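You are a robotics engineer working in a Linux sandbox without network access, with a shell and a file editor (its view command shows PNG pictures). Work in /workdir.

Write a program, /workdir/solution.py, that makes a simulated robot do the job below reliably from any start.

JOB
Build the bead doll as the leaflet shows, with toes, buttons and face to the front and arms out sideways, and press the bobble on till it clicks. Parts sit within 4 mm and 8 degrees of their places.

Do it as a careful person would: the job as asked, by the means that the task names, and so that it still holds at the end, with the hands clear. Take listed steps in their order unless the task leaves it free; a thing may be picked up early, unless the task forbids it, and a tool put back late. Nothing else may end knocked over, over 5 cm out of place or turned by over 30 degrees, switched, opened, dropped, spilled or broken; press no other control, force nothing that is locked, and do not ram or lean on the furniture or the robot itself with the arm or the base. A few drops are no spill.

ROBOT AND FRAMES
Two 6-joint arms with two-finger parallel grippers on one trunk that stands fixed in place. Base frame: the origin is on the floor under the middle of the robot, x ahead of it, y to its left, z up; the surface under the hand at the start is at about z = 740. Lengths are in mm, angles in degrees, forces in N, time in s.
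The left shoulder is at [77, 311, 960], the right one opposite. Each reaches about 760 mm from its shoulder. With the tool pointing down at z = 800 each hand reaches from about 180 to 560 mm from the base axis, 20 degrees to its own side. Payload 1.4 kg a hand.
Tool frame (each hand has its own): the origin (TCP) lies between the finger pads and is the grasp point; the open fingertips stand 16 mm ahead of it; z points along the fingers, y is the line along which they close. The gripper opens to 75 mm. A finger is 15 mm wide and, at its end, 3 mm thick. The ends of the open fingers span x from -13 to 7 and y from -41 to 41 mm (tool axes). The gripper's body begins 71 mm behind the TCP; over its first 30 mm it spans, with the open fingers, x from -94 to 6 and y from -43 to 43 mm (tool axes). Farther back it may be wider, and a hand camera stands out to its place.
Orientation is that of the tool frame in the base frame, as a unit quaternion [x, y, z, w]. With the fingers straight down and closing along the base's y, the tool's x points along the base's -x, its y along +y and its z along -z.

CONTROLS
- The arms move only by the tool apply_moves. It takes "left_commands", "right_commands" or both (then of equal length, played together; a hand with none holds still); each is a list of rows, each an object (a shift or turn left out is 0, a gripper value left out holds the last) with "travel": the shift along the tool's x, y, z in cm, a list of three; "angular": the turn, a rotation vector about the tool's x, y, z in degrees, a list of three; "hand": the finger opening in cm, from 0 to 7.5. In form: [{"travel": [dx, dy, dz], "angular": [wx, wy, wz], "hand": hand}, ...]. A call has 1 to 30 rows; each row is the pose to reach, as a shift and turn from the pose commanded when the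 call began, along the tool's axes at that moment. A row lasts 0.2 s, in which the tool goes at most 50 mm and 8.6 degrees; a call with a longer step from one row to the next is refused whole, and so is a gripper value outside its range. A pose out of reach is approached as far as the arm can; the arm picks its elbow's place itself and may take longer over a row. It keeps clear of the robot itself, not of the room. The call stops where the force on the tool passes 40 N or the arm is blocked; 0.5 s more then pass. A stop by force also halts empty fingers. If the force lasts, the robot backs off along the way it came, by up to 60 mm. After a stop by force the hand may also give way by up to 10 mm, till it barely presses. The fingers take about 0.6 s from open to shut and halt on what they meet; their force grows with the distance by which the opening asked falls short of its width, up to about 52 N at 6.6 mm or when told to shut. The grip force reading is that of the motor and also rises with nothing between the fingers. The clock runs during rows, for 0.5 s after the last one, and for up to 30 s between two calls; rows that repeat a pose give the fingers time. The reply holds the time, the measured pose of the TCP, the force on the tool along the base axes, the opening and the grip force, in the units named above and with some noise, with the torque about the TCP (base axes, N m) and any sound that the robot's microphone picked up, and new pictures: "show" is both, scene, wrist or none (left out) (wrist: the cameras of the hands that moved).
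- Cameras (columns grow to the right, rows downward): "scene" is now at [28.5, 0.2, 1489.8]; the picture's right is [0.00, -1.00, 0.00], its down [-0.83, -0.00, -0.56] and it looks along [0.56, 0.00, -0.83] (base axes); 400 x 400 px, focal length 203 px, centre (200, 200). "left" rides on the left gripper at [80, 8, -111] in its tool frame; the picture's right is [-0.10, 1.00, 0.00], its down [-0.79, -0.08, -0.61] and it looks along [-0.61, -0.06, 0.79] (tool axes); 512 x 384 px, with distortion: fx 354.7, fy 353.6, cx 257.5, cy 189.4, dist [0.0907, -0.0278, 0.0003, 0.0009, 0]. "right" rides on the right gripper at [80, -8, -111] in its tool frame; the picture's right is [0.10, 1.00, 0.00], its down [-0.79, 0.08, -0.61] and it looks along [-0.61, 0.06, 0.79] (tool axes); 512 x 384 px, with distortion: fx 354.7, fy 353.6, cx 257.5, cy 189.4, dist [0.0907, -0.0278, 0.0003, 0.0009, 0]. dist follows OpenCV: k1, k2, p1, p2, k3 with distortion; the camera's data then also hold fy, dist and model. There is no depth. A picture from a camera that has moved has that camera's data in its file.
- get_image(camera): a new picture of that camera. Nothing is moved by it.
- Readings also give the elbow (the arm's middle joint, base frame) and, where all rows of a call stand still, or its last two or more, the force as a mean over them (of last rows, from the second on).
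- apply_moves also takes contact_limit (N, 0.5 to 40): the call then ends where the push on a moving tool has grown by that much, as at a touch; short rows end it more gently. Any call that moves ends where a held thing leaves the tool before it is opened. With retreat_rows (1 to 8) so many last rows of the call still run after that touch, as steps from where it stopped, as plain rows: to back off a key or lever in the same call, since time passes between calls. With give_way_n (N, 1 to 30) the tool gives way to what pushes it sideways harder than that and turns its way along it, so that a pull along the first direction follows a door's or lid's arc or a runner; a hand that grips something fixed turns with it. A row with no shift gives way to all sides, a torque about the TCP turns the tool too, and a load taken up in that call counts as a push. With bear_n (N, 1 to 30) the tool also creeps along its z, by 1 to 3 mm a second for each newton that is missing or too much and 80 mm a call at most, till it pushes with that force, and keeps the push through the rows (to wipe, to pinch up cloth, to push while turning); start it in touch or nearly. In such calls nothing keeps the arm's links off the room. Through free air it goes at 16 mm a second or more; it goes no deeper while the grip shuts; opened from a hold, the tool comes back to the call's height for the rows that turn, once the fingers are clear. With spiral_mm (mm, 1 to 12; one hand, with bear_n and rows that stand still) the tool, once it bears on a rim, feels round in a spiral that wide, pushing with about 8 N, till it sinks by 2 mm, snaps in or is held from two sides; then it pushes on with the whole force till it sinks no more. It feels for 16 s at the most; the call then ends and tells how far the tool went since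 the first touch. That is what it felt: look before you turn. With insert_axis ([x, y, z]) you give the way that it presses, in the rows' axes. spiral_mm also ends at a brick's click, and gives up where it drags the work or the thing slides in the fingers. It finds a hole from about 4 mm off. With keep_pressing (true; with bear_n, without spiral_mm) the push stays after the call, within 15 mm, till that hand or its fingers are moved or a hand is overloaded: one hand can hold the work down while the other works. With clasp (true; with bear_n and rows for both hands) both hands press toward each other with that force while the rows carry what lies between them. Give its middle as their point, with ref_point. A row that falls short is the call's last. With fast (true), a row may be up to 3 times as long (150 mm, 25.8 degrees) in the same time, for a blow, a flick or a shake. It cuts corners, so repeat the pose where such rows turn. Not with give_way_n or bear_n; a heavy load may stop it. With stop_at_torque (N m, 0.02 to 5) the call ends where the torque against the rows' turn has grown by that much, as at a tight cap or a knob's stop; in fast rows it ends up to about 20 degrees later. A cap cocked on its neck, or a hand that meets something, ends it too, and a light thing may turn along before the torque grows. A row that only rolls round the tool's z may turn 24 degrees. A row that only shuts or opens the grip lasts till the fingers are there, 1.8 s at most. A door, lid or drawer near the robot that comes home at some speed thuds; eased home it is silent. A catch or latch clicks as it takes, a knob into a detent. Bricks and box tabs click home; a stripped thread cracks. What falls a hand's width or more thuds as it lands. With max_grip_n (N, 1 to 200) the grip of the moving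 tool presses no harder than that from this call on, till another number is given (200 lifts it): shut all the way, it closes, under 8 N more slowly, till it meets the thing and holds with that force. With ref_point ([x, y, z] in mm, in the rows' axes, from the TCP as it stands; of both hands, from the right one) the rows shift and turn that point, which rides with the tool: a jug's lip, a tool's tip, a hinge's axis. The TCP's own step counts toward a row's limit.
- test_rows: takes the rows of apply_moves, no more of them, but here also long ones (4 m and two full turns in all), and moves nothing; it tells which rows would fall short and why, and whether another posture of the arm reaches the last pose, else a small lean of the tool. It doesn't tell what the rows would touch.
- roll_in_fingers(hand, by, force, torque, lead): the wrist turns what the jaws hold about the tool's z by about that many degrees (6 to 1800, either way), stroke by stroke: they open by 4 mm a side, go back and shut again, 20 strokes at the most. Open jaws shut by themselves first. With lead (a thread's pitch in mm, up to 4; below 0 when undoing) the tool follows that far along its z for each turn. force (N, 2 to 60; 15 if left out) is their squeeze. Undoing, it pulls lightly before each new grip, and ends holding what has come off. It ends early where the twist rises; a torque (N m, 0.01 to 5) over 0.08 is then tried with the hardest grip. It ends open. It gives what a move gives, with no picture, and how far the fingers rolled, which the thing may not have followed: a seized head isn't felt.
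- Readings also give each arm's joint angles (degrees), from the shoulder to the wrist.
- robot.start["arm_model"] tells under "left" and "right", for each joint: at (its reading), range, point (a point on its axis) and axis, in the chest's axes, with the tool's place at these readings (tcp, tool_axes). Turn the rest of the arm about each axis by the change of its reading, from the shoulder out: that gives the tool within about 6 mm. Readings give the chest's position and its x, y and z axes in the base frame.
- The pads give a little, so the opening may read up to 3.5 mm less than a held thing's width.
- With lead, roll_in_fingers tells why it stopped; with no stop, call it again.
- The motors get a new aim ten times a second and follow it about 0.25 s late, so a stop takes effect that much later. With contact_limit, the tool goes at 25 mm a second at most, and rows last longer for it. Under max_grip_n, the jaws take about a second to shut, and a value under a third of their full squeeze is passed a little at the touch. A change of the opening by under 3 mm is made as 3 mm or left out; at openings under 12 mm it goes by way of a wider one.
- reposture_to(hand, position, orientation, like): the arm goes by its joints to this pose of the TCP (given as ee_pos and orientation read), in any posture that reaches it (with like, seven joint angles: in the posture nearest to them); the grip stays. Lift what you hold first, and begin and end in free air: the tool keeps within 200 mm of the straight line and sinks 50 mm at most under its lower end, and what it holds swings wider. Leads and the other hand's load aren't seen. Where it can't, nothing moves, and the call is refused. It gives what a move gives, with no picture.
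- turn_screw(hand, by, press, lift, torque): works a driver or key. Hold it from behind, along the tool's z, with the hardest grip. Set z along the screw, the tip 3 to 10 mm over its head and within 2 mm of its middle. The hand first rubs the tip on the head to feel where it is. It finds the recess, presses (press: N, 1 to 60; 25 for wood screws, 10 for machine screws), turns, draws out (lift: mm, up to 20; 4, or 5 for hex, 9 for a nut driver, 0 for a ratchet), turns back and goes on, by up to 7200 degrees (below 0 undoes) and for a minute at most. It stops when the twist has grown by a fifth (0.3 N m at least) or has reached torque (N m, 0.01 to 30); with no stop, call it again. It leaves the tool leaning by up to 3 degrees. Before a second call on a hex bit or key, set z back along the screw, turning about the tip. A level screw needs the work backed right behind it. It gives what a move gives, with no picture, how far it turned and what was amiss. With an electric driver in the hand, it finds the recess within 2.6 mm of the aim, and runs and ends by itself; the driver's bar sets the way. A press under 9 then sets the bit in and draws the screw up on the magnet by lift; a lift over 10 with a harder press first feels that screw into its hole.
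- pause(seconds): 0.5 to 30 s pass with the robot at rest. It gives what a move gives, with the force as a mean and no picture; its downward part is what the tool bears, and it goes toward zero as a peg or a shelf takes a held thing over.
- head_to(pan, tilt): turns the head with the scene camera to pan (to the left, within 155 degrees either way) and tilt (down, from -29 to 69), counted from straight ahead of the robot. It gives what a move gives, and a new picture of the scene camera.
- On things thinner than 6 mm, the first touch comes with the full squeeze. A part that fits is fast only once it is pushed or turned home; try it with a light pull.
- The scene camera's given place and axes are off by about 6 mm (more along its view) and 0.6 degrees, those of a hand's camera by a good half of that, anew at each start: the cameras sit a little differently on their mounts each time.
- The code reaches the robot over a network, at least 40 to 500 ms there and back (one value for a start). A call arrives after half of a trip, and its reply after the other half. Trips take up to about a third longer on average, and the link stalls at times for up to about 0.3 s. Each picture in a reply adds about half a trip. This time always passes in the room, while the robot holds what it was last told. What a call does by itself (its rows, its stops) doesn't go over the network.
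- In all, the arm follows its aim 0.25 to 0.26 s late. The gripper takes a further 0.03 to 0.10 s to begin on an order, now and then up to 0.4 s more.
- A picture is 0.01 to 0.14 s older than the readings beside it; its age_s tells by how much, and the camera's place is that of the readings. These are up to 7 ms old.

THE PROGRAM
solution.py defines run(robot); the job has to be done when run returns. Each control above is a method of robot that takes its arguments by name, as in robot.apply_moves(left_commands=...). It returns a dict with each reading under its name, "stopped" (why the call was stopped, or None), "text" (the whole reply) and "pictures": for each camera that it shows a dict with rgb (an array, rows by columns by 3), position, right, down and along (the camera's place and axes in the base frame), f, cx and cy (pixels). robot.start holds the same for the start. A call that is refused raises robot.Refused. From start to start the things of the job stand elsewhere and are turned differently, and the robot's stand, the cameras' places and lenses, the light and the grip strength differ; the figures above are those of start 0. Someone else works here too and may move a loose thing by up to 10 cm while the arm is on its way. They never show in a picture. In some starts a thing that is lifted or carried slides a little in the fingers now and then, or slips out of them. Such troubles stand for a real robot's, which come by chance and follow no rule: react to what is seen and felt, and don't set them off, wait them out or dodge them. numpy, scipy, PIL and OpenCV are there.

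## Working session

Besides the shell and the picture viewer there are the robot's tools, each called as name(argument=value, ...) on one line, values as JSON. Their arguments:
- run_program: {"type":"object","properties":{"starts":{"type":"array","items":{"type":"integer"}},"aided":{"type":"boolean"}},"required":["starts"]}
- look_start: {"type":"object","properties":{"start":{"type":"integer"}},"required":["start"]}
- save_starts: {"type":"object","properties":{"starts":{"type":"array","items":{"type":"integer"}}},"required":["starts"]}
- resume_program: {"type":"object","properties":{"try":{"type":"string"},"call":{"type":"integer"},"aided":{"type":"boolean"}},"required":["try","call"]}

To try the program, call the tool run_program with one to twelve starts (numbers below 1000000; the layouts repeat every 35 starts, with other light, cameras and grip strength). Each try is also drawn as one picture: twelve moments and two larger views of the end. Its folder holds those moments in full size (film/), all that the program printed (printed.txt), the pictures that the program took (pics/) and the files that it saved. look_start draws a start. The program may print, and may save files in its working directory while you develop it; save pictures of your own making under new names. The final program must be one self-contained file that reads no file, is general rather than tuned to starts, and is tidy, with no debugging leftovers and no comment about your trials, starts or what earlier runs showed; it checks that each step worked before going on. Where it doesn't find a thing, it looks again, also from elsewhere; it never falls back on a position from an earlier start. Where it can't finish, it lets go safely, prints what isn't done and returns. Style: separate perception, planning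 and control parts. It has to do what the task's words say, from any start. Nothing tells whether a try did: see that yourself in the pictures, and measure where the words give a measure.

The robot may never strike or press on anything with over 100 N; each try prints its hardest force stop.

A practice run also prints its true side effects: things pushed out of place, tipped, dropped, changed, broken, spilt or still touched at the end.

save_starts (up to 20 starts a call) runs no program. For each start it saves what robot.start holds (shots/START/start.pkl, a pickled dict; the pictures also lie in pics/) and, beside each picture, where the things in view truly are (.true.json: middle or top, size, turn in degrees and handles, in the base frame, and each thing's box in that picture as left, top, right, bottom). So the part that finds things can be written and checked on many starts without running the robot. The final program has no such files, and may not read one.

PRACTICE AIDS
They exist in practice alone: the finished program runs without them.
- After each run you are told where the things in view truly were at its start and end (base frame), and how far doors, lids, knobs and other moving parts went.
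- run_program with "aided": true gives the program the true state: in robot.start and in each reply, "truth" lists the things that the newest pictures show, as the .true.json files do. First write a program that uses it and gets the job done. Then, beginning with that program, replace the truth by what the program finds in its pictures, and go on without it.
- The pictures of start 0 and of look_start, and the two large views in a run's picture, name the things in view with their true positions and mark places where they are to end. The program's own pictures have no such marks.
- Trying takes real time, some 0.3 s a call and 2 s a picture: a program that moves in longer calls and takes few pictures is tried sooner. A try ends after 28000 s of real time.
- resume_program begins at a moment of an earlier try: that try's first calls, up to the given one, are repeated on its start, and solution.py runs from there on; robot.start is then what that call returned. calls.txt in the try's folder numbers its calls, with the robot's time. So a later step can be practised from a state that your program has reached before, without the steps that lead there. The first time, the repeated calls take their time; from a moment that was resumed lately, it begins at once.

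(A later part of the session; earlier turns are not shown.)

```bash
cd /workdir; cat src/scene.py
```

```text
from world import *
# ---- begin
# ======================================================================================
# Perception, part 3: finding the parts, following them, and telling which way they face
# ======================================================================================
NEAR = 300.0


def silhouette(picture, place, solids, corner, size):
    mask = np.zeros(size[::-1], np.uint8)
    for solid in solids:
        seen = apply(place, solid.corners)
        seen = seen[seen[:, 2] > 8]
        if len(seen) > 2:
            pixels = np.clip(picture.project(seen) - corner, -2000, 2000)
            cv2.fillConvexPoly(mask, cv2.convexHull(np.int32(pixels * 8)), 1, shift=3)
    return mask


def window(image, corner, size):
    return cv2.warpAffine(image.astype(np.float32), np.c_[np.eye(2), -corner], (size, size))


def in_own_axes(place, spread):
    axes = np.kron(np.eye(2), place[:3, :3])
    return axes.T @ spread @ axes


def resting_spread(kind, fallen, across):
    """How far a part may be from one of its attitudes. An arm hangs loosely on its post."""
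    if fallen:
        return spread_of(across, 6, 14, 12)
    return spread_of(across, *((0.8, 1.5) if kind == "arm" else (0.15, 0.15)), 10 * (kind in SHAPED))


class Sighting:
    """One picture of a hand's camera, set against what is known of the room."""

    def __init__(self, world, side, picture, stance):
        self.world, self.side, self.picture, self.stance = world, side, picture, stance
        self.fits, self.kind_maps = {}, {}

    def enter(self):
        """Put the arms of the filter where they were when the picture was taken."""
        for side, (q, opening) in self.stance.items():
            self.world.move_arm(side, q, opening)
        self.aim()

    def aim(self):
        self.camera = self.world.arms[self.side].camera()
        self.view = inverse(self.camera)
        self.hands = [(self.view @ arm.tool(), finger_shape(round(arm.opening, 1)) + palm_shape(round(arm.opening)))
                      for arm in self.world.arms.values()]

    def others(self, body=None):
        parts = [other for other in self.world.bodies if other is not body and not other.misses]
        return [*self.hands, (self.view, [STAND]),
                *[(self.view @ self.world.pose_of(part), part.solids) for part in parts]]

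    @cached_property
    def open_view(self):
        """The pixels that no hand hides."""
        hidden = sum(silhouette(self.picture, place, solids, 0, self.picture.size) for place, solids in self.hands)
        return cv2.dilate(hidden, np.ones((5, 5), np.uint8)) == 0

    def kind_map(self, kind):
        """How surely each pixel shows the bulk of that kind, from 0 to 255."""
        if kind not in self.kind_maps:
            maps = [self.picture.paint_map(name) for name in KINDS[kind].paints if name != "black"]
            gap = 7 if kind in ("stocking", "plinth", "rest") else 3
            self.kind_maps[kind] = cv2.morphologyEx(np.max(maps, 0), cv2.MORPH_CLOSE, np.ones((gap, gap)))
        return self.kind_maps[kind]

    def shows(self, kind, place):
        middle = apply(place, middle_of(kind)[None])[0]
        return middle[2] > 30 and self.picture.holds(self.picture.project(middle), -60 * 350 / middle[2])

    def filled(self, kind, place, others, solids=None):
        """The share of a part that is in plain view, and the shares of that which show its paints and bare table."""
        solids = solids or bulk(kind)
        mask = silhouette(self.picture, place, solids, -100, self.picture.size + 200)
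        pixels = np.argwhere(mask[100:-100, 100:-100])[:, ::-1]
        if len(pixels) < 30:
            return 0.0, 0.0, 0.0
        share, pixels = len(pixels) / mask.sum(), pixels[::len(pixels) // 150 + 1]
        free = cast([(place, solids), *others], self.picture.rays(pixels))[1] <= 0
        if free.sum() < 8:
            return 0.0, 0.0, 0.0
        columns, rows = pixels[free].T
        bare, lit = self.picture.bare[rows, columns] > 0.3, 0.2 + (self.picture.colours[rows, columns, 2] > -2.3)
        return share * free.mean(), np.average(self.kind_map(kind)[rows, columns], weights=lit) / 255, bare.mean()

    def lacks_limb(self, kind, fit, others):
        """Whether a near picture shows bare table where the fit of an arm has its limb."""
        return (kind == "arm" and fit.place[2, 3] < NEAR and fit.beyond(CORES[kind]) < -8
                and self.filled(kind, fit.place, others, bulk(kind)[1:])[2] > 0.6)

    def bears_out(self, kind, fit, others, sure=False):
        """Whether the picture bears out the fit of a part. If that is sure to be there, a peg of it is enough."""
        if self.lacks_limb(kind, fit, others):
            return False
        if sure and fit.count >= 20 and fit.quality > 0.5:
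            return True
        return fit.count >= 10 and fit.quality > 0.35 and self.filled(kind, fit.place, others)[1] > 0.38

    def follow_fingers(self):
        opening = self.world.arms[self.side].opening
        place, spread = self.world.spread_seen(self.side, None)
        fit = Fit(self.picture, place, spread, finger_shape(round(opening, 1)), [(place, palm_shape(round(opening)))])
        if fit.quality > 0.5 and self.world.surprise(self.side, None, fit) < 25:
            self.world.absorb(self.side, None, fit)
            self.aim()

    def swivel(self, body, others):
        """A part may have turned about its round core. Take the turn at which the rest of it fits, if one does."""
        core, (place, spread) = pose(bulk(body.kind)[0].centre), self.world.spread_seen(self.side, body)
        lying, angles = body.kind == "arm" and body.fallen and not body.holder, np.linspace(-48, 48, 9)
        if lying:
            ways = np.array([body.place, *attitudes("arm")[1:3]])[:, None, :3, :3]
            turns = (body.place[:3, :3].T @ turn(Z, np.arange(0.0, 360.0, 10.0)) @ ways).reshape(-1, 3, 3)
        else:
            turns = np.vstack([turn(axis, angles) for axis in [Z, body.place[1, :3]][:1 + bool(body.holder)]])
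        doubt, best = spread_of(0.4, 0.3, 4.0 if lying else 0.8, 5.0), (3.0, None)
        for change in core @ pose(axes=turns) @ inverse(core):
            carry, about = own_step(change), own_step(inverse(core))
            fit = Fit(self.picture, place @ change, carry @ spread @ carry.T + about @ doubt @ about.T,
                      body.solids, others)
            if fit.quality > 0.5 and fit.beyond(CORES[body.kind]) > best[0]:
                best = (fit.beyond(CORES[body.kind]), change)
        if best[1] is not None:
            self.world.reframe(body, best[1])
            self.world.loosen([body], doubt, self.world.pose_of(body) @ core)
        return best[1] is not None

    def follow(self, body, hint=None):
        """Correct the filter by a part's place in the picture, or note that the part is not where it should be."""
        place, spread = self.world.spread_seen(self.side, body)
        if hint is not None:
            place, spread = self.view @ hint, in_own_axes(hint, spread_of(2, 2, 2, 4))
        if not self.shows(body.kind, place) and not body.mounted:
            return
        others = self.others(body)
        fit = Fit(self.picture, place, spread, body.solids, others)
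        if body.kind in CORES and hint is None and place[2, 3] < NEAR and fit.beyond(CORES[body.kind]) < -1.5:
            if self.swivel(body, others):
                fit = Fit(self.picture, *self.world.spread_seen(self.side, body), body.solids, others)
        seen = self.bears_out(body.kind, fit, others, body.mounted or body.holder or body.confirmed)
        if seen and fit.quality > 0.45 and self.world.surprise(self.side, body, fit) > 30 and not body.holder:
            self.world.loosen([body], spread_of(0.8, 0.1, 0.1, 1.5))
        if seen and self.world.surprise(self.side, body, fit) < 30:
            self.world.absorb(self.side, body, fit)
            self.aim()
            self.fits[body], body.misses = fit, 0
            body.seen_from.append(self.camera[:3, 3])
        else:
            body.misses += self.lacks_limb(body.kind, fit, others) or self.lacks(body, place, others)

    def lacks(self, body, place, others):
        """Whether a part that could not be fitted would have been in plain view. Of a loose arm, its ball counts."""
        solids = bulk(body.kind)[:1 if body.kind == "arm" and not body.holder else None]
        share, painted, bare = self.filled(body.kind, place, others, solids)
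        close = place[2, 3] < 260 and share > 0.9
        return share > 0.6 and (bare > (0.12 if close else 0.3) or painted < 0.25 or (close and bool(body.holder)))

    def take_in(self):
        self.enter()
        self.fits = {}
        self.follow_fingers()
        for body in sorted(self.world.bodies, key=lambda body: (body.misses, list(KINDS).index(body.kind))):
            self.follow(body)

    def vote(self, body):
        """Gather votes on where a part's front is."""
        places = self.fits[body].place @ upright((0, 0, 0), YAWS)
        body.votes += self.outline_votes(body, places) if body.kind == "wig" else self.mark_votes(body, places)

    def mark_votes(self, body, places):
        """For each pose: how well the marks that would be in view stand out from what surrounds them."""
        marks = [solid for solid in SHAPES[body.kind] if solid.mark]
        centres = np.array([solid.centre for solid in marks] or [(x, 0, z) for x in (-15, 15) for z in (19, 25, 31, 37)])
        paints = [solid.paint for solid in marks] or PAINT_NAMES.index("beech")
        seen, normals = apply(places, centres), unit(centres * [1, 1, 0]) @ np.swapaxes(places[:, :3, :3], 1, 2)
        pixels, distance = self.picture.project(seen), np.linalg.norm(seen, axis=-1)
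        facing = np.clip(-(normals * unit(seen)).sum(-1) * 2.5 - 0.4, 0, 1) if marks else 1
        clear = cast(self.others(body), unit(seen).reshape(-1, 3))[0].reshape(distance.shape) > distance
        clear &= self.picture.holds(pixels, 8)
        size = 2.0 * self.picture.focal[0] / distance.mean()
        inner, outer = (cv2.GaussianBlur(self.picture.colours, (0, 0), size * k) for k in (0.35, 1.6))
        towards = PAINT_TABLE[paints, :3] - PAINT_TABLE[bulk(body.kind)[0].paint, :3]
        stress = np.array([3.0, 2.0, 0.6])
        contrast = (sample(inner - outer, pixels) * stress ** 2 * towards).sum(-1) / ((stress * towards) ** 2).sum(-1)
        return (facing * clear * np.clip(contrast * 12 - 0.6, -0.6, 1)).sum(1) * min(1.0, size / 2.5)

    def outline_votes(self, body, places):
        """For each pose: how well the silhouette covers the part's paint."""
        middle = apply(places[0], middle_of(body.kind)[None])[0]
        half = int(40 * self.picture.focal[0] / middle[2])
        corner = np.int32(self.picture.project(middle)) - half
        gain = window(self.open_view * (self.kind_map(body.kind) / 255 - 0.5), corner, 2 * half)
        masks = [silhouette(self.picture, place, bulk(body.kind), corner, (2 * half,) * 2) for place in places]
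        return (np.array(masks) * gain).sum((1, 2)) * 4 / half

    def unexplained(self):
        mask = np.zeros(self.picture.size[::-1], np.uint8)
        for body in self.fits:
            if body in self.world.bodies:
                mask |= silhouette(self.picture, self.fits[body].place, bulk(body.kind), 0, self.picture.size)
        return self.open_view & (cv2.dilate(mask, np.ones((3, 3), np.uint8)) == 0)

    def patches(self, kind, free):
        """Patches of a kind's main paint that are about its size: their middles and their depths."""
        main = KINDS[kind].paints[0]
        mask = free & ((self.kind_map(kind) if kind == "stocking" else self.picture.paint_map(main)) > 127)
        mask = cv2.morphologyEx(np.uint8(mask), cv2.MORPH_OPEN, np.ones((3, 3)))
        _, _, stats, centres = cv2.connectedComponentsWithStats(mask)
        sizes = np.sort(np.ptp(np.vstack([solid.corners for solid in bulk(kind) if PAINT_NAMES[solid.paint] == main]), axis=0))
        for area, centre in zip(stats[1:, cv2.CC_STAT_AREA], centres[1:]):
            ray = self.picture.rays(centre)[0]
            distance = (TABLE + 20 - self.camera[2, 3]) / min(self.camera[2, :3] @ ray, -1e-3)
            x, y, _ = apply(self.camera, distance * ray[None])[0]
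            area *= (distance / self.picture.focal[0]) ** 2 * ray[2] ** 3
            if distance < 640 and 120 < x < 800 and -420 < y < 560:
                if 0.2 * sizes[0] * sizes[1] < area < 2.6 * sizes[1] * sizes[2]:
                    yield centre, distance * ray[2]

    def laid(self, attitude, point, pixel):
        """The pose on the table in which that point of a part is seen at that pixel."""
        ray = self.camera[:3, :3] @ self.picture.rays(pixel)[0]
        anchor = apply(attitude, point[None])[0] - self.camera[:3, 3]
        return shifted(attitude, ray * anchor[2] / min(ray[2], -0.05) - anchor)

    def guesses(self, kind, tumbled):
        """Poses in which a part would cover a patch of its paint, as (overlap, fallen, pose)."""
        unexplained = self.unexplained()
        reach = max(np.linalg.norm(solid.corners - middle_of(kind), axis=1).max() for solid in bulk(kind))
        point = bulk(kind)[0].centre if kind == "arm" else middle_of(kind)
        for centre, depth in self.patches(kind, unexplained):
            half = int((1.8 if kind == "arm" else 1.3) * reach * self.picture.focal[0] / depth) + 4
            slack, corner = half // (8 if kind == "arm" else 2), np.int32(centre) - half
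            free = window(unexplained, corner - slack, 2 * (half + slack))
            paint = window(self.kind_map(kind), corner - slack, 2 * (half + slack)) * free / 255
            for number, attitude in enumerate(attitudes(kind)[:None if tumbled else 1]):
                yaws = np.arange(0, 360 if number else KINDS[kind].period, 15.0) if number or kind in SHAPED else [0.0]
                best = (0,)
                for turned in upright(TABLE * Z, yaws) @ attitude:
                    place = self.view @ self.laid(turned, point, centre)
                    mask = np.float32(silhouette(self.picture, place, bulk(kind), corner, (2 * half,) * 2))
                    _, score, _, at = cv2.minMaxLoc(cv2.matchTemplate(paint - 0.4 * free, mask, cv2.TM_CCORR))
                    if score > best[0]:
                        best = (score, turned, mask, *at)
                if best[0]:
                    _, turned, mask, column, row = best
                    mask = np.pad(mask, ((row, 2 * slack - row), (column, 2 * slack - column)))
                    around = cv2.dilate(mask, np.ones((half // 3 | 1,) * 2)) - mask
                    overlap = (mask * paint).sum() / ((mask * free).sum() + (around * paint).sum())
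                    if overlap > 0.36 and (mask * free).sum() > 0.55 * mask.sum():
                        yield overlap, number > 0, self.laid(turned, point, centre + [column - slack, row - slack])


class Find:
    """A guess at a part, tried against several pictures, the first being the one it came from."""

    SHAKE = np.diag([1.3, 1.3, 1.3, 0.4, 0.4, 0.4]) ** 2

    def __init__(self, kind, fallen, place, sightings, spread=None):
        self.kind, self.fallen, self.place, self.score, self.views = kind, fallen, place, 0.0, 0
        self.spread = resting_spread(kind, fallen, 4) if spread is None else spread
        spread, solids = in_own_axes(place, self.spread), plain(kind)
        for sighting in sightings:
            expected = sighting.view @ self.place
            if not sighting.shows(kind, expected):
                continue
            others = sighting.others()
            fit = Fit(sighting.picture, expected, spread + self.SHAKE, solids, others)
            if sighting.bears_out(kind, fit, others):
                information = np.linalg.solve(np.eye(6) + fit.information @ self.SHAKE, fit.information)
                gain = spread @ np.linalg.solve(np.eye(6) + information @ spread, information)
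                self.place, spread = nudged(self.place, gain @ step_between(expected, fit.place)), spread - gain @ spread
                merit = fit.count * (fit.quality - 0.35) + (kind == "arm") * fit.beyond(CORES["arm"]) / 3
                self.score += merit * (0.85 if fallen else 1)
                self.views += 1
            elif sighting.filled(kind, expected, others)[0] > 0.6:
                self.score -= 10
            if self.score <= 0:
                return

    @property
    def middle(self):
        return apply(self.place, middle_of(self.kind)[None])[0]


class Scene:
    """Everything that the hands' cameras have seen."""

    LANDMARKS = ("skirt", "hat", "wig", "bodice", "plinth", "flounce", "sash", "ruff")

    def __init__(self, start):
        self.world = World(start)
        self.table_samples = {side: [] for side in SIDES}

    def learn_light(self, side, data):
        self.table_samples[side].append(table_colour(data["rgb"]))

    def sighting(self, side, data, stance):
        white = np.median(np.vstack(self.table_samples[side]), axis=0)
        return Sighting(self.world, side, Picture(data, white), stance)

    def search(self, wanted, sightings, tumbled=(), haunts=None):
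        """The best finds, so many of each kind at most, no two at one place. Haunts are poses on pegs to try as well."""
        guesses = [(overlap, kind, fallen, place, sighting) for sighting in sightings for kind in wanted
                   for overlap, fallen, place in sighting.guesses(kind, kind in tumbled)]
        finds = [Find(kind, False, place, sightings[-2:][::order], spread_of(1, 3, 3, 12)) for order in (1, -1)
                 for kind, places in (haunts or {}).items() for place in places
                 if all(body.misses or np.linalg.norm(body.place[:2, 3] - place[:2, 3]) > 8
                        for body in self.world.of_kind(kind))]
        for _, kind, fallen, place, source in sorted(guesses, key=lambda guess: -guess[0]):
            middle = apply(place, middle_of(kind)[None])[0]
            tried = [find for find in finds if find.kind == kind and np.linalg.norm(find.middle - middle) < 12]
            if sum(find.score > 0 for find in tried) < (8 if fallen else 3 if kind in SHAPED else 2):
                others = sorted(sightings, key=lambda s: (s is not source) * np.linalg.norm(s.camera[:3, 3] - middle))
                finds.append(Find(kind, fallen, place, others))
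        chosen = []
        for find in sorted(finds, key=lambda find: (find.views < 2, -find.score)):
            if (find.score > 6 and sum(other.kind == find.kind for other in chosen) < wanted[find.kind]
                    and all(not self.clash(find, other) for other in chosen)):
                chosen.append(find)
        return chosen

    @staticmethod
    def clash(a, b):
        """Whether two finds claim the same room. An arm may lie on other things."""
        if (a.kind == "arm") != (b.kind == "arm") and "bodice" not in (a.kind, b.kind):
            return False
        return np.linalg.norm(a.middle - b.middle) < (60 if {a.kind, b.kind} & {"plinth", "rest"} else 24)

    def calibrate(self, sightings):
        """Learn the arms' errors from the parts that are easiest to tell, picture by picture."""
        for sighting in sightings:
            sighting.take_in()
            wanted = {kind: 1 for kind in self.LANDMARKS if not any(body.kind == kind for body in sighting.fits)}
            for find in self.search(wanted, [sighting]):
                for body in self.world.of_kind(find.kind):
                    sighting.follow(body, find.place)
                if find.score > 10 and not any(body.kind == find.kind for body in sighting.fits):
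                    body = self.world.add(find.kind, find.place, resting_spread(find.kind, False, 30))
                    sighting.follow(body, find.place)
        for body in self.world.bodies[::-1]:
            self.world.remove(body)
        self.world.covariance *= 4

    def wanted(self):
        counts = {kind: KINDS[kind].count - sum(body.mounted or not body.misses or body.holder is not None
                                                for body in self.world.of_kind(kind)) for kind in KINDS}
        return {kind: count for kind, count in counts.items() if count > 0}

    def take_stock(self, sightings, tumbled=(), haunts=None):
        """Find the parts that are missing or have been moved, from pictures between which nothing has moved."""
        for sighting in sightings:
            sighting.enter()
        found = []
        for find in self.search(self.wanted(), sightings, ("arm", *tumbled), haunts):
            if find.views < 2 and find.score < 10:
                continue
            lost = [body for body in self.world.of_kind(find.kind) if body.misses and not body.mounted and not body.holder]
            if lost:
                body = min(lost, key=lambda body: np.linalg.norm(body.place[:3, 3] - find.place[:3, 3]))
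                self.world.put(body, find.place, find.spread)
                body.forget()
            else:
                body = self.world.add(find.kind, find.place, find.spread)
            body.fallen = find.fallen
            found.append(body)
        if found:
            self.take_in(sightings)
        return found

    def take_in(self, sightings):
        voters = [body for body in self.world.bodies if body.kind in MARKED and not body.holder
                  and not (body.faced and body.mounted and body.kind in ("plinth", "skirt"))]
        for sighting in sightings:
            sighting.take_in()
            for body in voters:
                if body in sighting.fits:
                    sighting.vote(body)
        for body in voters:
            self.count_votes(body)

    def count_votes(self, body):
        """Turn a part's frame to its front once the votes agree on it."""
        by_shape = body.kind == "bodice" and not body.faced and body.votes.max() < 2.5
        votes = np.where((YAWS % 180 == 0) | (not by_shape), body.votes, -np.inf)
        best, period = votes.argmax(), KINDS[body.kind].period
        rivals = np.abs((YAWS - YAWS[best] + period / 2) % period - period / 2) > 22
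        if votes[best] > votes[rivals].max() + 2 and (votes[best] > 1.5 or by_shape or body.kind == "wig"):
            if not body.faced or votes[best] > votes[[-1, 0, 1]].max() + 2:
                self.world.spin(body, YAWS[best], 2.0 if by_shape else 4.0)
                body.votes, body.faced = np.roll(body.votes, -best), True
```

```bash
cd /workdir; export OMP_NUM_THREADS=1 OPENBLAS_NUM_THREADS=1; python - <<'E'
import cv2,numpy as np,glob
fs=sorted(glob.glob('/workdir/runs/028_start19/pics/0[1-4]*_*t.png'))
ims=[cv2.resize(cv2.imread(f),(384,288)) for f in fs if 'right' in f or int(f.split('/')[-1][:3]) in (20,22,46,49)][:9]
while len(ims)%3: ims.append(ims[0]*0)
cv2.imwrite('w/a.png',np.vstack([np.hstack(ims[i:i+3]) for i in range(0,len(ims),3)]))
E
cat w/armdbg.py
```

```text
import sys; sys.path.insert(0,'/workdir/w')
from fake import *
np.set_printoptions(precision=1,suppress=True,linewidth=200)
def upto(n,kind):
    B=make(n); D=B.doll; W=B.world
    for step in STEPS:
        if step.kind==kind: break
        for b in W.of_kind(step.kind):
            b.place=D.goals(b)[0].place; b.mounted=True; b.fallen=False
    return B
if __name__=='__main__':
  for n in map(int,sys.argv[1:]):
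    B=upto(n,'arm' ); D=B.doll; W=B.world
    print('layout',n,'plinth',D.plinth.place[:2,3],round(yaw_of(D.plinth.place)),'rest',W.of_kind('rest')[0].place[:2,3],round(yaw_of(W.of_kind('rest')[0].place)))
    for b in W.of_kind('arm'):
        J=Journey(W,b,D.departure(b),D.goals(b),B.hands.parking)
        s=J.exact(J.start); nh=len(HOLDS['arm']); nc=len(J.tools)//nh
        print(' arm',b.place[:3,3],round(yaw_of(b.place)),round(tilt_of(b.place)),b.place[2,:3],'start',[[int(np.isfinite(s[k,h*nc:(h+1)*nc]).sum()) for h in range(nh)] for k in range(2)],end=' ')
        out=[]
        for g in D.goals(b):
            J=Journey(W,b,D.departure(b),[g],B.hands.parking); m=J.solve(); r=Relay(J).solve(); out.append((m and round(float(m.cost),1), r and round(float(r.cost),1)))
        print(out)
import json,glob
def picture(run,call):
    k=sum('show' in l for l in open(f'/workdir/runs/{run}/moves.txt').readlines()[:call])
    fs=sorted((int(f.split('/')[-1].split('_')[0]),f) for f in glob.glob(f'/workdir/runs/{run}/pics/*.json')); f=[f for n,f in fs if n][k-1]
    d=json.load(open(f)); d['rgb']=cv2.imread(f[:-4]+'png')[...,::-1]; return f.split('_')[-1][:-5],d
def replay(run,call,state=None):
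    st=max((int(f.split('state_')[1].split('_')[0]),f) for f in glob.glob(f'/workdir/runs/{run}/state_*') if int(f.split('state_')[1].split('_')[0])<=(state or call))[1]
    B=dev.U(open(st,'rb')).load(); W=B.world; side,d=picture(run,call)
    l=open(f'/workdir/runs/{run}/moves.txt').readlines()[call-1]; w=float(l.split(']')[2].split()[0])
    T=pose(d['position'],rotation(rotation_vector(np.c_[d['right'],d['down'],d['along']])))@inverse(W.arms[side].nominal_mount); q=W.arms[side].chain.solve(T)[0]
    S=B.scene.sighting(side,d,{side:(q,w),opposite(side):(B.hands.parking[opposite(side)],75.)}); S.enter(); S.follow_fingers(); return B,S
```

View /workdir/w/a.png

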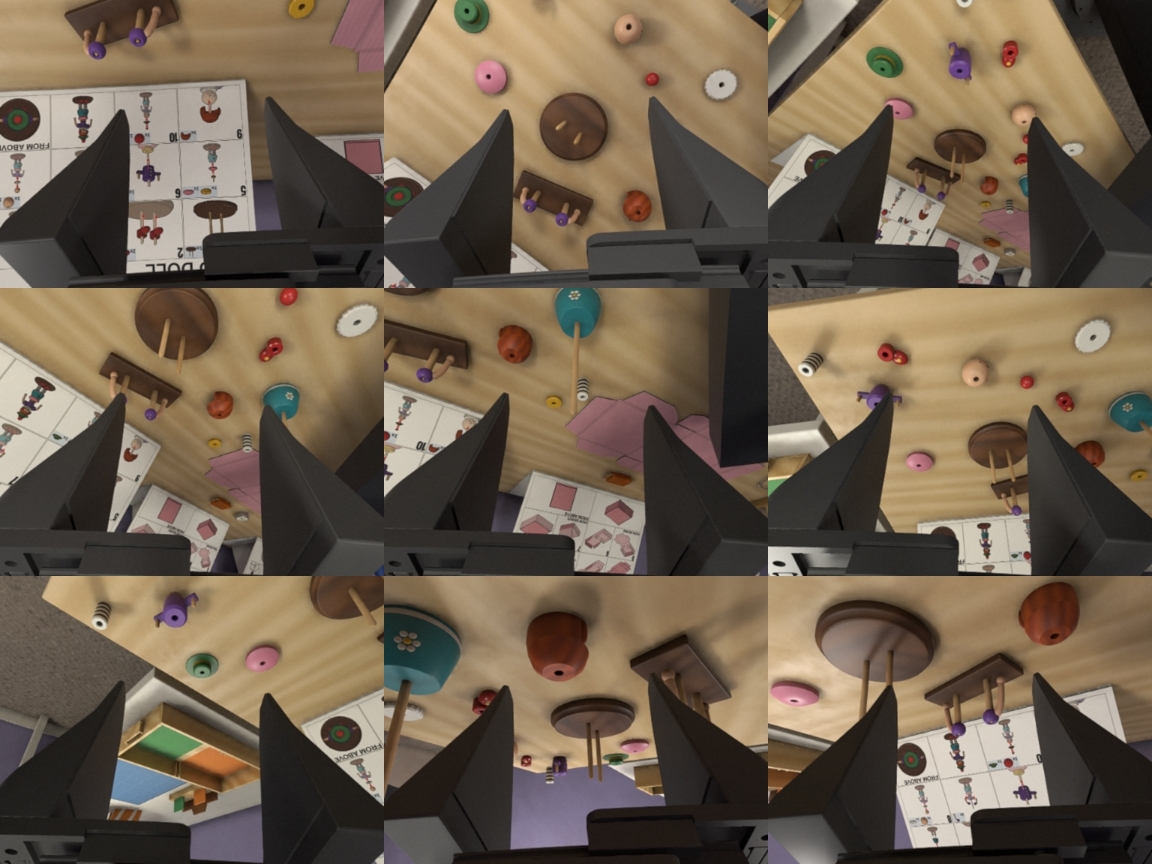

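```bash
cd /workdir; cat src/shapes.py
```

```text
from geometry import *
from functools import lru_cache
from collections import namedtuple
from scipy.spatial import ConvexHull
# ---- begin
# ======================================================================================
# Shapes: every part is a few convex solids. Its hole runs along z and its front faces -y.
# ======================================================================================
TABLE = 740.0

# A paint is given against the table top, by how magenta, how warm and how bright it is (see log_colour),
# followed by the spread of each. Rivals are paints that are easily mistaken for it.
PAINTS = {
    "red": (0.5, 0.28, -0.6, 0.15, 0.13, 0.5), "auburn": (0.16, 0.32, -0.6, 0.075, 0.12, 0.45),
    "walnut": (0.08, -0.045, -0.85, 0.035, 0.085, 0.35), "white": (0.05, -0.14, 0.2, 0.028, 0.05, 0.45),
    "pink": (0.34, -0.05, 0.0, 0.095, 0.075, 0.42), "purple": (0.51, -0.36, -0.35, 0.125, 0.09, 0.45),
    "skin": (0.066, 0.025, 0.0, 0.025, 0.05, 0.38), "green": (-0.32, -0.28, -0.45, 0.12, 0.075, 0.45),
    "teal": (-0.27, -0.65, -0.45, 0.12, 0.17, 0.45), "yellow": (-0.36, 0.42, -0.2, 0.14, 0.15, 0.42),
    "beech": (-0.007, 0.05, -0.25, 0.04, 0.055, 0.4), "black": (0.04, -0.28, -1.4, 0.06, 0.14, 0.5),
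    "hole": (0.1, -0.2, -1.5, 0.6, 0.6, 0.65), "rose": (0.3, 0.04, -0.2, 0.14, 0.1, 0.5),
    "limb": (0.066, 0.025, -0.1, 0.028, 0.05, 0.38), "hollow": (0.1, -0.2, -1.5, 0.6, 0.6, 0.65),
    "table": (0.0, 0.0, 0.0, 0.021, 0.04, 0.32),
}
RIVALS = {"purple": "pink", "pink": "purple", "red": "pink", "limb": "walnut"}
PAINT_NAMES = list(PAINTS)
PAINT_TABLE = np.array(list(PAINTS.values()), np.float32)
BEVELS = unit(np.array([d for d in np.ndindex(3, 3, 3) if d != (1, 1, 1)]) - 1.0)


class Solid:
    """A convex solid of one paint. A mark is a small spot that shows which way a part faces."""

    def __init__(self, paint, corners, mark=False):
        self.paint, self.corners, self.mark = PAINT_NAMES.index(paint), np.asarray(corners, float), mark
        self.planes = np.unique(np.round(ConvexHull(self.corners).equations, 4), axis=0).astype(np.float32)
        self.centre = (self.corners.min(0) + self.corners.max(0)) / 2
        self.radius = np.linalg.norm(self.corners - self.centre, axis=1).max()

    def hit(self, origin, rays):
        """Distance along each ray to the solid, infinite where it misses."""
        found = np.full(len(rays), np.inf)
        offset = self.centre - origin
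        near = np.flatnonzero(offset @ offset - (rays @ offset) ** 2 < self.radius ** 2)
        if len(near):
            slope = rays[near].astype(np.float32) @ self.planes[:, :3].T
            depth = -(self.planes[:, :3] @ origin + self.planes[:, 3]).astype(np.float32)
            with np.errstate(divide="ignore", invalid="ignore"):
                crossing = depth / slope
            enter = np.where(slope < 0, crossing, 0).max(1)
            found[near] = np.where(enter < np.where(slope >= 0, crossing, np.inf).min(1), enter, np.inf)
        return found

    def skin(self, spacing):
        """Points strewn over the surface."""
        low, high = self.corners.min(0), self.corners.max(0)
        grid = np.stack(np.meshgrid(*[np.linspace(a, b, int((b - a) / spacing) + 2) for a, b in zip(low, high)]), -1)
        grid = grid.reshape(-1, 3)
        height = grid @ self.planes[:, :3].T + self.planes[:, 3]
        gap = height.max(1)
        points = (grid - gap[:, None] * self.planes[height.argmax(1), :3])[np.abs(gap) < 0.6 * spacing]
        return np.vstack([self.corners, points])


def lathe(profile, at=(0, 0, 0), sides=32, arc=None):
    a = np.radians(np.linspace(0, 360, sides, endpoint=False) if arc is None else np.linspace(*arc, sides))
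    return np.vstack([np.c_[r * np.cos(a), r * np.sin(a), np.full(sides, z)] for r, z in profile]) + at


def ball(radius, at, low=-0.99, high=0.99, sides=24, rings=11):
    a = np.linspace(np.arcsin(low), np.arcsin(high), rings)
    return lathe(zip(np.cos(a), np.sin(a)), sides=sides) * radius + at


def block(low, high):
    return np.array([np.where(pick, high, low) for pick in np.ndindex(2, 2, 2)], float)


def peg(radius, foot, top, x=0.0):
    return Solid("beech", lathe([(radius, foot), (radius, top - 3.5), (0.7, top)], (x, 0, 0), 16))


def hole(height, radius=3.4, x=0.0):
    return Solid("hole", lathe([(radius, height - 0.15), (radius, height + 0.15)], (x, 0, 0), 16))


def limb(a, b, radius):
    return Solid("limb", np.vstack([ball(radius, end, sides=12, rings=7) for end in (a, b)]))


def spot(paint, size, radius, angle, height):
    """A mark on a round part, at an angle from its front."""
    return Solid(paint, apply(upright((0, 0, height), angle), ball(size, (0, -radius, 0), sides=10, rings=5)), True)


def part_shapes():
    both = (-1, 1)
    petals = np.radians(np.arange(30, 390, 60))
    return {
        "plinth": [Solid("walnut", lathe([(54.8, 0), (54.8, 8.1)], sides=48)),
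                   Solid("walnut", lathe([(50.1, 8.1), (50.1, 14.4), (48.7, 15.2)], sides=48)),
                   *[peg(2.9, 15.2, 85, 15 * s) for s in both]],
        "rest": [Solid("walnut", block((-64.3, -24.4, 0), (64.3, 24.4, 9))),
                 *[Solid("beech", lathe([(4.45, 9), (4.45, 51.4)], (26 * s, 0, 0), 16)) for s in both],
                 *[peg(2.6, 51.4, 65, 26 * s) for s in both]],
        "shoe": [Solid("red", lathe([(10.2, 0), (10.2, 12.7), (8.7, 14.1)])),
                 Solid("red", ball((9.5, 12.2, 7.4), (0, -17.5, 3.8), low=-0.5)), hole(14.1, 3.6),
                 spot("yellow", (2.8, 2.8, 1.5), 18.4, 0, 11.7)],
        "stocking": [Solid("white", lathe([(9, 0), (9, 34.4), (8.4, 35)], sides=24)), hole(35), hole(0),
                     *[Solid("black", lathe([(9.1, z), (9.1, z + 3.4)], sides=24)) for z in (3.3, 11.3, 19.3, 27.3)]],
        "skirt": [Solid("teal", lathe([(28.75, 0), (28.75, 11.3), (19.9, 39), (16.7, 39.9)])), peg(2.9, 39.9, 175),
                  Solid("white", lathe([(29.05, 3.2), (29.05, 7.2)])),
                  *[spot("white", (2, 1.2, 2), 24.9 - 1.1 * np.cos(a), face + 11.3 * np.sin(a), 24 + 4.9 * np.cos(a))
                    for a in petals for face in (0, 180)]],
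        "flounce": [Solid("pink", lathe([(24.85, 0), (24.85, 7.5), (15.2, 14.3), (11.4, 14.6)])), hole(14.6, 4)],
        "sash": [Solid("yellow", lathe([(14.2, 0), (14.2, 6.8), (12.7, 8.2)])), hole(8.2)],
        "bodice": [Solid("purple", lathe([(13.1, 0), (15.25, 14.6), (15.4, 32.3), (12.7, 35.2)])),
                   Solid("purple", block((-31, -4.45, 13.8), (31, 4.45, 19.3))), hole(35.2),
                   *[peg(2.6, 19.3, 34.1, 27 * s) for s in both],
                   *[spot("white", 2.1, r, 0, z) for r, z in ((14, 8.8), (15, 17.7), (15, 26.6))]],
        "arm": [Solid("purple", ball(9.6, (0, 0, 7.4), -0.77, 0.77)), hole(14.8, 3.2), hole(0, 3.2),
                limb((11.1, 0, 5.3), (16.5, 0, -6.5), 4.2), limb((16.5, 0, -6.5), (20.5, 0, -30.8), 4.2),
                Solid("limb", ball(5.3, (20.6, 0, -32.5), sides=16, rings=7))],
        "ruff": [Solid("white", lathe([(18.9, 0), (20.6, 4.7), (19.2, 6.9)])), hole(6.9)],
        "head": [Solid("skin", ball(19, (0, 0, 15.8), -0.83, 0.84, 32, 13)), hole(31.7),
                 *[spot("black", (1.7, 1.3, 2.2), 18.4, 19 * s, 17.2) for s in both],
                 *[spot("rose", 1.9, 18.3, 32 * s, 12) for s in both], spot("red", (3, 1.2, 1.3), 17.6, 0, 9.3)],
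        "wig": [Solid("auburn", lathe([(22.4, 18.2), (18.9, 27), (11.8, 33.3)])),
                Solid("auburn", lathe([(24, 0), (22.4, 18.2)], sides=22, arc=(-24, 204))), hole(33.3),
                Solid("hollow", block((-18.5, -10.3, -0.3), (18.5, -9.6, 18))),
                *[Solid("auburn", ball((2.7, 2.7, 9.6), (20.4 * s, -11.7, 9.1), sides=12, rings=7)) for s in both]],
        "hat": [Solid("green", lathe([(27, 0), (27, 1.8), (14.5, 4)])),
                Solid("green", lathe([(14.5, 1.8), (14.5, 13.3), (12.4, 15.5)])),
                Solid("yellow", lathe([(15.1, 2), (15.1, 7.5)])), hole(15.5)],
        "bobble": [Solid("red", ball(9.7, (0, 0, 8.5), -0.875, 0.995, 32, 13))],
    }


SHAPES = part_shapes()

# How many there are of each kind, the paints of its bulk, and the turn after which it looks the same again
# (0: any). Kinds that are easily told apart come first.
Kind = namedtuple("Kind", "count paints period")
KINDS = {
    "skirt": Kind(1, ("teal",), 180), "hat": Kind(1, ("green", "yellow"), 0), "wig": Kind(1, ("auburn",), 360),
    "bodice": Kind(1, ("purple",), 360), "plinth": Kind(1, ("walnut",), 180), "flounce": Kind(1, ("pink",), 0),
    "sash": Kind(1, ("yellow",), 0), "shoe": Kind(2, ("red",), 360), "bobble": Kind(1, ("red",), 0),
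    "ruff": Kind(1, ("white",), 0), "stocking": Kind(2, ("white", "black"), 0), "head": Kind(1, ("skin",), 360),
    "rest": Kind(1, ("walnut",), 180), "arm": Kind(2, ("purple", "limb"), 360),
}
MARKED = ("plinth", "skirt", "bodice", "head", "wig")
SHAPED = ("wig", "bodice", "shoe", "rest", "arm")
# The radius up to which a part is round: only what lies beyond it tells how the part is turned.
CORES = {"arm": 10.0, "shoe": 10.6, "bodice": 16.0}
YAWS = np.arange(0.0, 360.0, 4.0)
POST = 51.4
STAND = Solid("black", block((-100, -450, 0), (162, 450, 856)))


@lru_cache(None)
def bulk(kind):
    return [solid for solid in SHAPES[kind] if PAINT_NAMES[solid.paint] in KINDS[kind].paints and not solid.mark]


@lru_cache(None)
def plain(kind):
    """What can be fitted of a part while it is not known which way it faces."""
    return bulk(kind) if kind in ("plinth", "skirt") else [solid for solid in SHAPES[kind] if not solid.mark]


@lru_cache(None)
def middle_of(kind):
    return np.average([solid.centre for solid in bulk(kind)], axis=0,
                      weights=[ConvexHull(solid.corners).volume for solid in bulk(kind)])


@lru_cache(None)
def attitudes(kind):
    """The poses in which a part rests on a table at the origin, the usual one first."""
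    found = [pose(Z * POST, turn(Y, 2.0)) if kind == "arm" else pose()]
    if kind in ("plinth", "rest", "bobble"):
        return found
    planes = ConvexHull(np.vstack([solid.corners for solid in SHAPES[kind] if not solid.mark])).equations
    heights = -(planes[:, :3] @ middle_of(kind) + planes[:, 3])
    feet = middle_of(kind) + heights[:, None] * planes[:, :3]
    stable = (feet @ planes[:, :3].T + planes[:, 3]).max(1) < 0.1
    for plane in planes[stable][np.argsort(heights[stable])]:
        ups = np.array([place[2, :3] for place in found])
        if kind in SHAPED:
            apart = np.arccos(np.clip(ups @ -plane[:3], -1, 1))
        else:
            apart = np.abs(np.arccos(ups[:, 2]) - np.arccos(np.clip(-plane[2], -1, 1)))
        if apart.min() > 0.75 and -plane[3] < 50:
            axes = Rotation.align_vectors([Z], [-plane[:3]])[0].as_matrix()
            found.append(pose(-plane[3] * Z - axes @ middle_of(kind) * [1, 1, 0], axes))
    return found


@lru_cache(None)
def skin_points(kind):
    spacing = 7.0 if kind in ("plinth", "rest") else 3.5
    points = np.vstack([solid.skin(spacing if solid.radius > 45 else 3.5) for solid in SHAPES[kind] if not solid.mark])
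    return points[np.sort(np.unique(np.round(points / 3.0), axis=0, return_index=True)[1])]


# The hand, in the tool's frame. A finger is given by sections: z, x from, x to, y from, y to.
OPEN = 75.0
FINGER = ((15.7, -6.0, 5.8, 0.0, 2.9), (-11.1, -29.5, 5.8, 0.75, 7.2), (-62.0, -76.0, 6.2, 4.15, 27.3))
CAMERA_BOX = {"left": (87.0, 8.0, -120.0), "right": (87.0, -8.0, -120.0)}


def finger_corners(lower, upper):
    return np.array([(x, y, section[0]) for section in (lower, upper) for x in section[1:3] for y in section[3:]])


@lru_cache(64)
def finger_shape(opening):
    return [Solid("black", (finger_corners(*FINGER[i:i + 2]) + Y * opening / 2) * [1, sign, 1])
            for sign in (-1, 1) for i in (0, 1)]


@lru_cache(64)
def palm_shape(opening):
    half = opening / 2 + 28
    return [Solid("black", block((-97, -half, -84), (9, half, -66))),
            Solid("black", lathe([(30, -200), (30, -84)], (-44, 0, 0), 12))]
```

```bash
cd /workdir; cat src/vision.py; ls w
```

```text
from shapes import *
import cv2
from functools import cached_property
# ---- begin
# ======================================================================================
# Perception, part 1: fitting shapes to a picture. Poses here are in the camera's frame.
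# ======================================================================================
CONTRAST = np.array([[0.3, 0.3, 0.3], [1, -1, 0], [0.5, 0.5, -1]], np.float32).T


def table_colour(rgb):
    """Samples of the bare table top in a picture: the white balance for all paints."""
    samples = cv2.blur(rgb.astype(np.float32), (5, 5))[::6, ::6].reshape(-1, 3) + 1
    red, blue = np.log(samples[:, 0] / samples[:, 1]), np.log(samples[:, 2] / samples[:, 1])
    return samples[(red > 0.08) & (red < 0.42) & (blue < -0.15) & (blue > -0.55) & (samples[:, 1] > 55)]


def log_colour(colour):
    """How magenta, how warm and how bright a colour is. Shade is warm from the table, which is taken out."""
    colour = np.maximum(colour, 0) + np.float32(0.03)
    red, green, blue = np.moveaxis(np.log(colour), -1, 0)
    bright = np.log(colour.mean(-1))
    return np.stack([(red + blue) / 2 - green, (red - blue) / 2 + 0.14 * bright, bright], -1)


def likeness(colour, paint):
    """How well a colour suits a paint. In deep shade colours are less sure."""
    magenta, warm, bright = ((colour[..., k] - paint[..., k]) / paint[..., k + 3] for k in range(3))
    gloom = 1 + 0.9 * np.maximum(-1.3 - colour[..., 2], 0)
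    return np.exp(-0.25 * ((magenta ** 2 + warm ** 2) / gloom ** 2 + np.maximum(bright, -0.6 * bright / gloom) ** 2))


def sample(image, pixels):
    flat = np.asarray(pixels, np.float32).reshape(-1, pixels.shape[-2], 2)
    values = cv2.remap(image, flat, None, cv2.INTER_LINEAR, borderMode=cv2.BORDER_REPLICATE)
    return values.reshape(pixels.shape[:-1] + image.shape[2:])


class Picture:
    def __init__(self, data, white):
        self.rgb = data["rgb"]
        self.image = cv2.GaussianBlur(self.rgb.astype(np.float32), (0, 0), 0.6) / np.float32(white)
        self.focal = np.array([data["f"], data.get("fy", data["f"])])
        self.centre = np.array([data["cx"], data["cy"]])
        self.distortion = np.array(data.get("dist", np.zeros(5)), float)
        self.size = np.array(self.rgb.shape[1::-1])
        self.paint_maps = {}

    @cached_property
    def colours(self):
        return log_colour(cv2.GaussianBlur(self.image, (0, 0), 0.7))

    def paint_map(self, name):
        """How surely each pixel shows that paint rather than the table or a rival, from 0 to 255."""
        if name not in self.paint_maps:
            own = likeness(self.colours, np.float32(PAINTS[name]))
            rival = 1.5 * likeness(self.colours, np.float32(PAINTS[RIVALS[name]])) if name in RIVALS else 0
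            self.paint_maps[name] = np.uint8(np.minimum(319 * own / (own + self.bare + rival + 0.18), 255))
        return self.paint_maps[name]

    @cached_property
    def bare(self):
        return likeness(self.colours, PAINT_TABLE[-1])

    def project(self, points):
        depth = np.maximum(points[..., 2], 1)
        x, y = points[..., 0] / depth, points[..., 1] / depth
        r = np.minimum(x * x + y * y, 1.6)
        k1, k2, p1, p2, _ = self.distortion
        gain = 1 + k1 * r + k2 * r * r
        return np.stack([x * gain + 2 * p1 * x * y + p2 * (r + 2 * x * x),
                         y * gain + p1 * (r + 2 * y * y) + 2 * p2 * x * y], -1) * self.focal + self.centre

    def rays(self, pixels):
        matrix = np.array([[self.focal[0], 0, self.centre[0]], [0, self.focal[1], self.centre[1]], [0, 0, 1]])
        flat = cv2.undistortPoints(np.asarray(pixels, float).reshape(-1, 1, 2), matrix, self.distortion)[:, 0]
        return unit(np.c_[flat, np.ones(len(flat))])

    def holds(self, pixels, border=3):
        return ((pixels > border) & (pixels < self.size - 1 - border)).all(-1)

    def flow(self, place, points):
        """Pixel motion of a shape's points for each of the six parts of a step of its pose."""
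        seen = apply(place, points)
        lens = np.zeros((len(points), 2, 3))
        lens[:, 0, 0] = lens[:, 1, 1] = 1
        lens[:, :, 2] = -seen[:, :2] / seen[:, 2:]
        lens = lens @ place[:3, :3] * (self.focal[0] / seen[:, 2, None, None])
        return np.concatenate([lens, -np.radians(lens @ skew(points))], -1)


def cast(shapes, rays):
    """For each ray: the distance to the first solid, the number of its shape, and its paint."""
    nearest, owner, paint = np.full(len(rays), np.inf), np.full(len(rays), -1), np.full(len(rays), -1)
    middle = unit(rays.sum(0))
    spread = np.arccos(np.clip((rays @ middle).min(), -1, 1))
    for number, (place, solids) in enumerate(shapes):
        origin, local, towards = -place[:3, 3] @ place[:3, :3], rays @ place[:3, :3], middle @ place[:3, :3]
        for solid in solids:
            offset = solid.centre - origin
            distance = np.sqrt(offset @ offset)
            if distance > solid.radius and (np.arccos(min(1.0, offset @ towards / distance))
                                            > spread + np.arcsin(solid.radius / distance)):
                continue
            found = solid.hit(origin, local)
            closer = found < nearest
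            nearest[closer], owner[closer], paint[closer] = found[closer], number, solid.paint
    return nearest, owner, paint


class Outline:
    """Points on the visible edges of a shape, with the outward normal and the paint of each."""

    def __init__(self, picture, place, solids, others=()):
        rows = [np.zeros((0, 7))]
        for number, solid in enumerate(solids):
            seen = apply(place, solid.corners)
            pixels = picture.project(seen)
            if seen[:, 2].min() < 15 or not picture.holds(pixels, -150).any() or PAINT_NAMES[solid.paint] == "hollow":
                continue
            a = cv2.convexHull((seen[:, :2] / seen[:, 2:]).astype(np.float32) * 350, returnPoints=False).ravel()
            b = np.roll(a, -1)
            side = pixels[b] - pixels[a]
            length = np.linalg.norm(side, axis=1) + 1e-9
            along = np.r_[0, np.cumsum(length)]
            if along[-1] < 9:
                continue
            count = int(np.clip(along[-1] / 3, 6, 200))
            at = (np.arange(count) + 0.5) * along[-1] / count
            i = np.searchsorted(along, at) - 1
            share = (at - along[i]) / length[i]
            share = (share * seen[a[i], 2] / (share * seen[a[i], 2] + (1 - share) * seen[b[i], 2]))[:, None]
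            rows.append(np.c_[solid.corners[a[i]] * (1 - share) + solid.corners[b[i]] * share,
                              side[i, 1] / length[i], -side[i, 0] / length[i],
                              np.full(count, solid.paint), np.full(count, number)])
        rows = np.vstack(rows)
        seen = apply(place, rows[:, :3])
        pixels = picture.project(seen)
        keep = picture.holds(pixels)
        if keep.any():
            rays = picture.rays(pixels[keep] + np.array([-0.6, 0.5, 2.0])[:, None, None] * rows[keep, 3:5])
            found, owner, paint = (v.reshape(3, -1) for v in cast([(place, solids), *others], rays))
            distance, own = np.linalg.norm(seen[keep], axis=1), rows[keep, 5]
            keep[keep] = ((owner[0] == 0) & (paint[0] == own) & (paint[1] != own) & (np.abs(found[0] - distance) < 12)
                          & (found[1] > distance - 4) & ((owner[2] == 0) | (found[2] > distance - 4)))
        self.points, self.normals, self.pixels = rows[keep, :3], rows[keep, 3:5], pixels[keep]
        self.paints, self.solids = rows[keep, 5:].astype(int).T

    def __len__(self):
        return len(self.points)

    def best_shift(self, picture, spread):
        """The shift in the picture, with the given covariance, that lays the outline best on its paints."""
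        reach = np.minimum(3.5 * np.sqrt(np.diag(spread)), 90)
        pitch = max(1.0, reach.max() / 20)
        shifts = np.stack(np.meshgrid(*[np.arange(-(r // pitch), r // pitch + 1) * pitch for r in reach]), -1)
        shifts = shifts.reshape(-1, 2)
        score, thin = np.zeros(len(shifts)), slice(None, None, len(self) // 150 + 1)
        pixels, normals, paints = self.pixels[thin], self.normals[thin] * (1 + pitch / 2), self.paints[thin]
        for paint in set(paints):
            mine, paint_map = paints == paint, picture.paint_map(PAINT_NAMES[paint])
            for sign in (-1, 1):
                score -= sign / 255 * sample(paint_map, shifts[:, None] + (pixels + sign * normals)[mine]).sum(1)
        far = (shifts @ np.linalg.inv(spread + np.eye(2)) * shifts).sum(1)
        return shifts[np.argmax(score / len(pixels) - 0.006 * far)]

    def edges(self, picture, reach):
        """The edge in the picture next to each point, sought along its normal, and how far it is trusted."""
        steps = np.arange(-2 * reach - 5, 2 * reach + 6) / 2
        line = self.pixels[:, None] + steps[:, None] * self.normals[:, None]
        tangent = (self.normals[:, ::-1] * [1, -1])[:, None]
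        profile = sum(sample(picture.image, line + k * tangent) for k in (-1, 0, 1)) / 3
        steps = steps[5:-5]

        def around(*offsets):
            return sum(profile[:, 5 + k:5 + k + len(steps)] for k in offsets) / len(offsets)

        strength = np.linalg.norm((around(1, 2) - around(-1, -2)) @ CONTRAST, axis=-1)
        inner, outer = (likeness(log_colour(around(3 * s, 4 * s)), PAINT_TABLE[self.paints, None]) for s in (-1, 1))
        peak = np.zeros(strength.shape, bool)
        peak[:, 1:-1] = (strength[:, 1:-1] >= strength[:, :-2]) & (strength[:, 1:-1] > strength[:, 2:])
        score = (peak * np.sqrt(strength) * (inner + 0.03) / (inner + outer + 0.06) * (inner + 0.15)
                 * np.exp(-0.5 * (steps / reach) ** 2))
        i, k = np.arange(len(self)), np.clip(score.argmax(1), 1, len(steps) - 2)
        before, top, after = strength[i, k - 1], strength[i, k], strength[i, k + 1]
        offset = steps[k] + 0.25 * np.clip((before - after) / np.minimum(before - 2 * top + after, -1e-6), -1, 1)
        trust = (score[i, k] > 0) * top ** 2 / (top ** 2 + 0.06 ** 2) * np.clip(inner[i, k] * 4, 0, 1)
        return self.pixels + offset[:, None] * self.normals, trust


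class Fit:
    """A shape fitted to a picture, from an expected pose and the covariance of a step from it."""

    def __init__(self, picture, expected, spread, solids, others=()):
        self.place, self.quality, self.count = expected, 0.0, 0
        outline = Outline(picture, expected, solids, others)
        if len(outline) < 8:
            return
        flow = picture.flow(expected, outline.points.mean(0)[None])[0]
        drift = flow @ spread @ flow.T
        step = np.zeros(6)
        if np.trace(drift) > 2:
            step = spread @ flow.T @ np.linalg.solve(drift + np.eye(2), outline.best_shift(picture, drift))
        for reach in (5, 3, 2):
            self.place = nudged(expected, step)
            outline = Outline(picture, self.place, solids, others)
            if len(outline) < 8:
                return
            targets, trust = outline.edges(picture, reach)
            for _ in range(3):
                miss = ((targets - picture.project(apply(self.place, outline.points))) * outline.normals).sum(1)
                slope = np.einsum("ni,nij->nj", outline.normals, picture.flow(self.place, outline.points))
                weight = trust / (1 + (miss / (0.3 * reach)) ** 2) / (0.45 * reach) ** 2
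                self.weigh(slope, miss, weight)
                step = spread @ np.linalg.solve(self.information @ spread + np.eye(6), self.pull + self.information @ step)
                self.linearised, self.place = self.place, nudged(expected, step)
        self.outline, self.count = outline, len(outline)
        self.agreement = trust * (np.abs(miss) < 1.2)
        self.quality = float(self.agreement.mean())

    def beyond(self, radius):
        """By how many points the agreement outside a radius round the shape's axis is better than middling."""
        if not self.count:
            return 0.0
        return (self.agreement[np.linalg.norm(self.outline.points[:, :2], axis=1) > radius] - 0.42).sum()

    def weigh(self, slope, miss, weight):
        """Normal equations of the step, allowing for edges that all lie a little too far in or out."""
        common = weight @ slope
        share = 1 / (weight.sum() + 0.35 ** -2)
        self.information = slope.T @ (slope * weight[:, None]) - share * np.outer(common, common)
        self.pull = (weight * miss) @ slope - share * common * (weight @ miss)
V.pkl
V2.pkl
__pycache__
a.png
apart.pkl
armdbg.py
armdbg2.py
armlay.py
b.png
base.py
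body.npz
body.py
body2.py
boot.py
build.py
cand.py
chk.py
col.py
colstats.pkl
crops.py
crops2.py
d1.py
d2.py
d3.py
d4.py
dev.py
drag.py
drag2.py
ds.py
e1.py
e2.py
e3.py
e4.py
e5.py
ed.py
f1.txt
f2.txt
fake.py
fing.pkl
fing.py
fing2.py
kerr.py
kerr2.py
kin.py
lay.py
lay2.py
lg.sh
maps.py
mon.sh
mon.txt
par.json
plan.py
plan2.py
q.py
route.pkl
scenes0.png
scenes1.png
scenes2.png
shape.py
sheet.py
single.py
sol_survey.py
src_v1
st.py
survey.py
sw.py
sw2.py
sw3.py
t1.py
t2.py
t3.py
t4.py
tr.py
truth.py
vis.py
votes.py
xarm.py
zoom.py
zs.py
```

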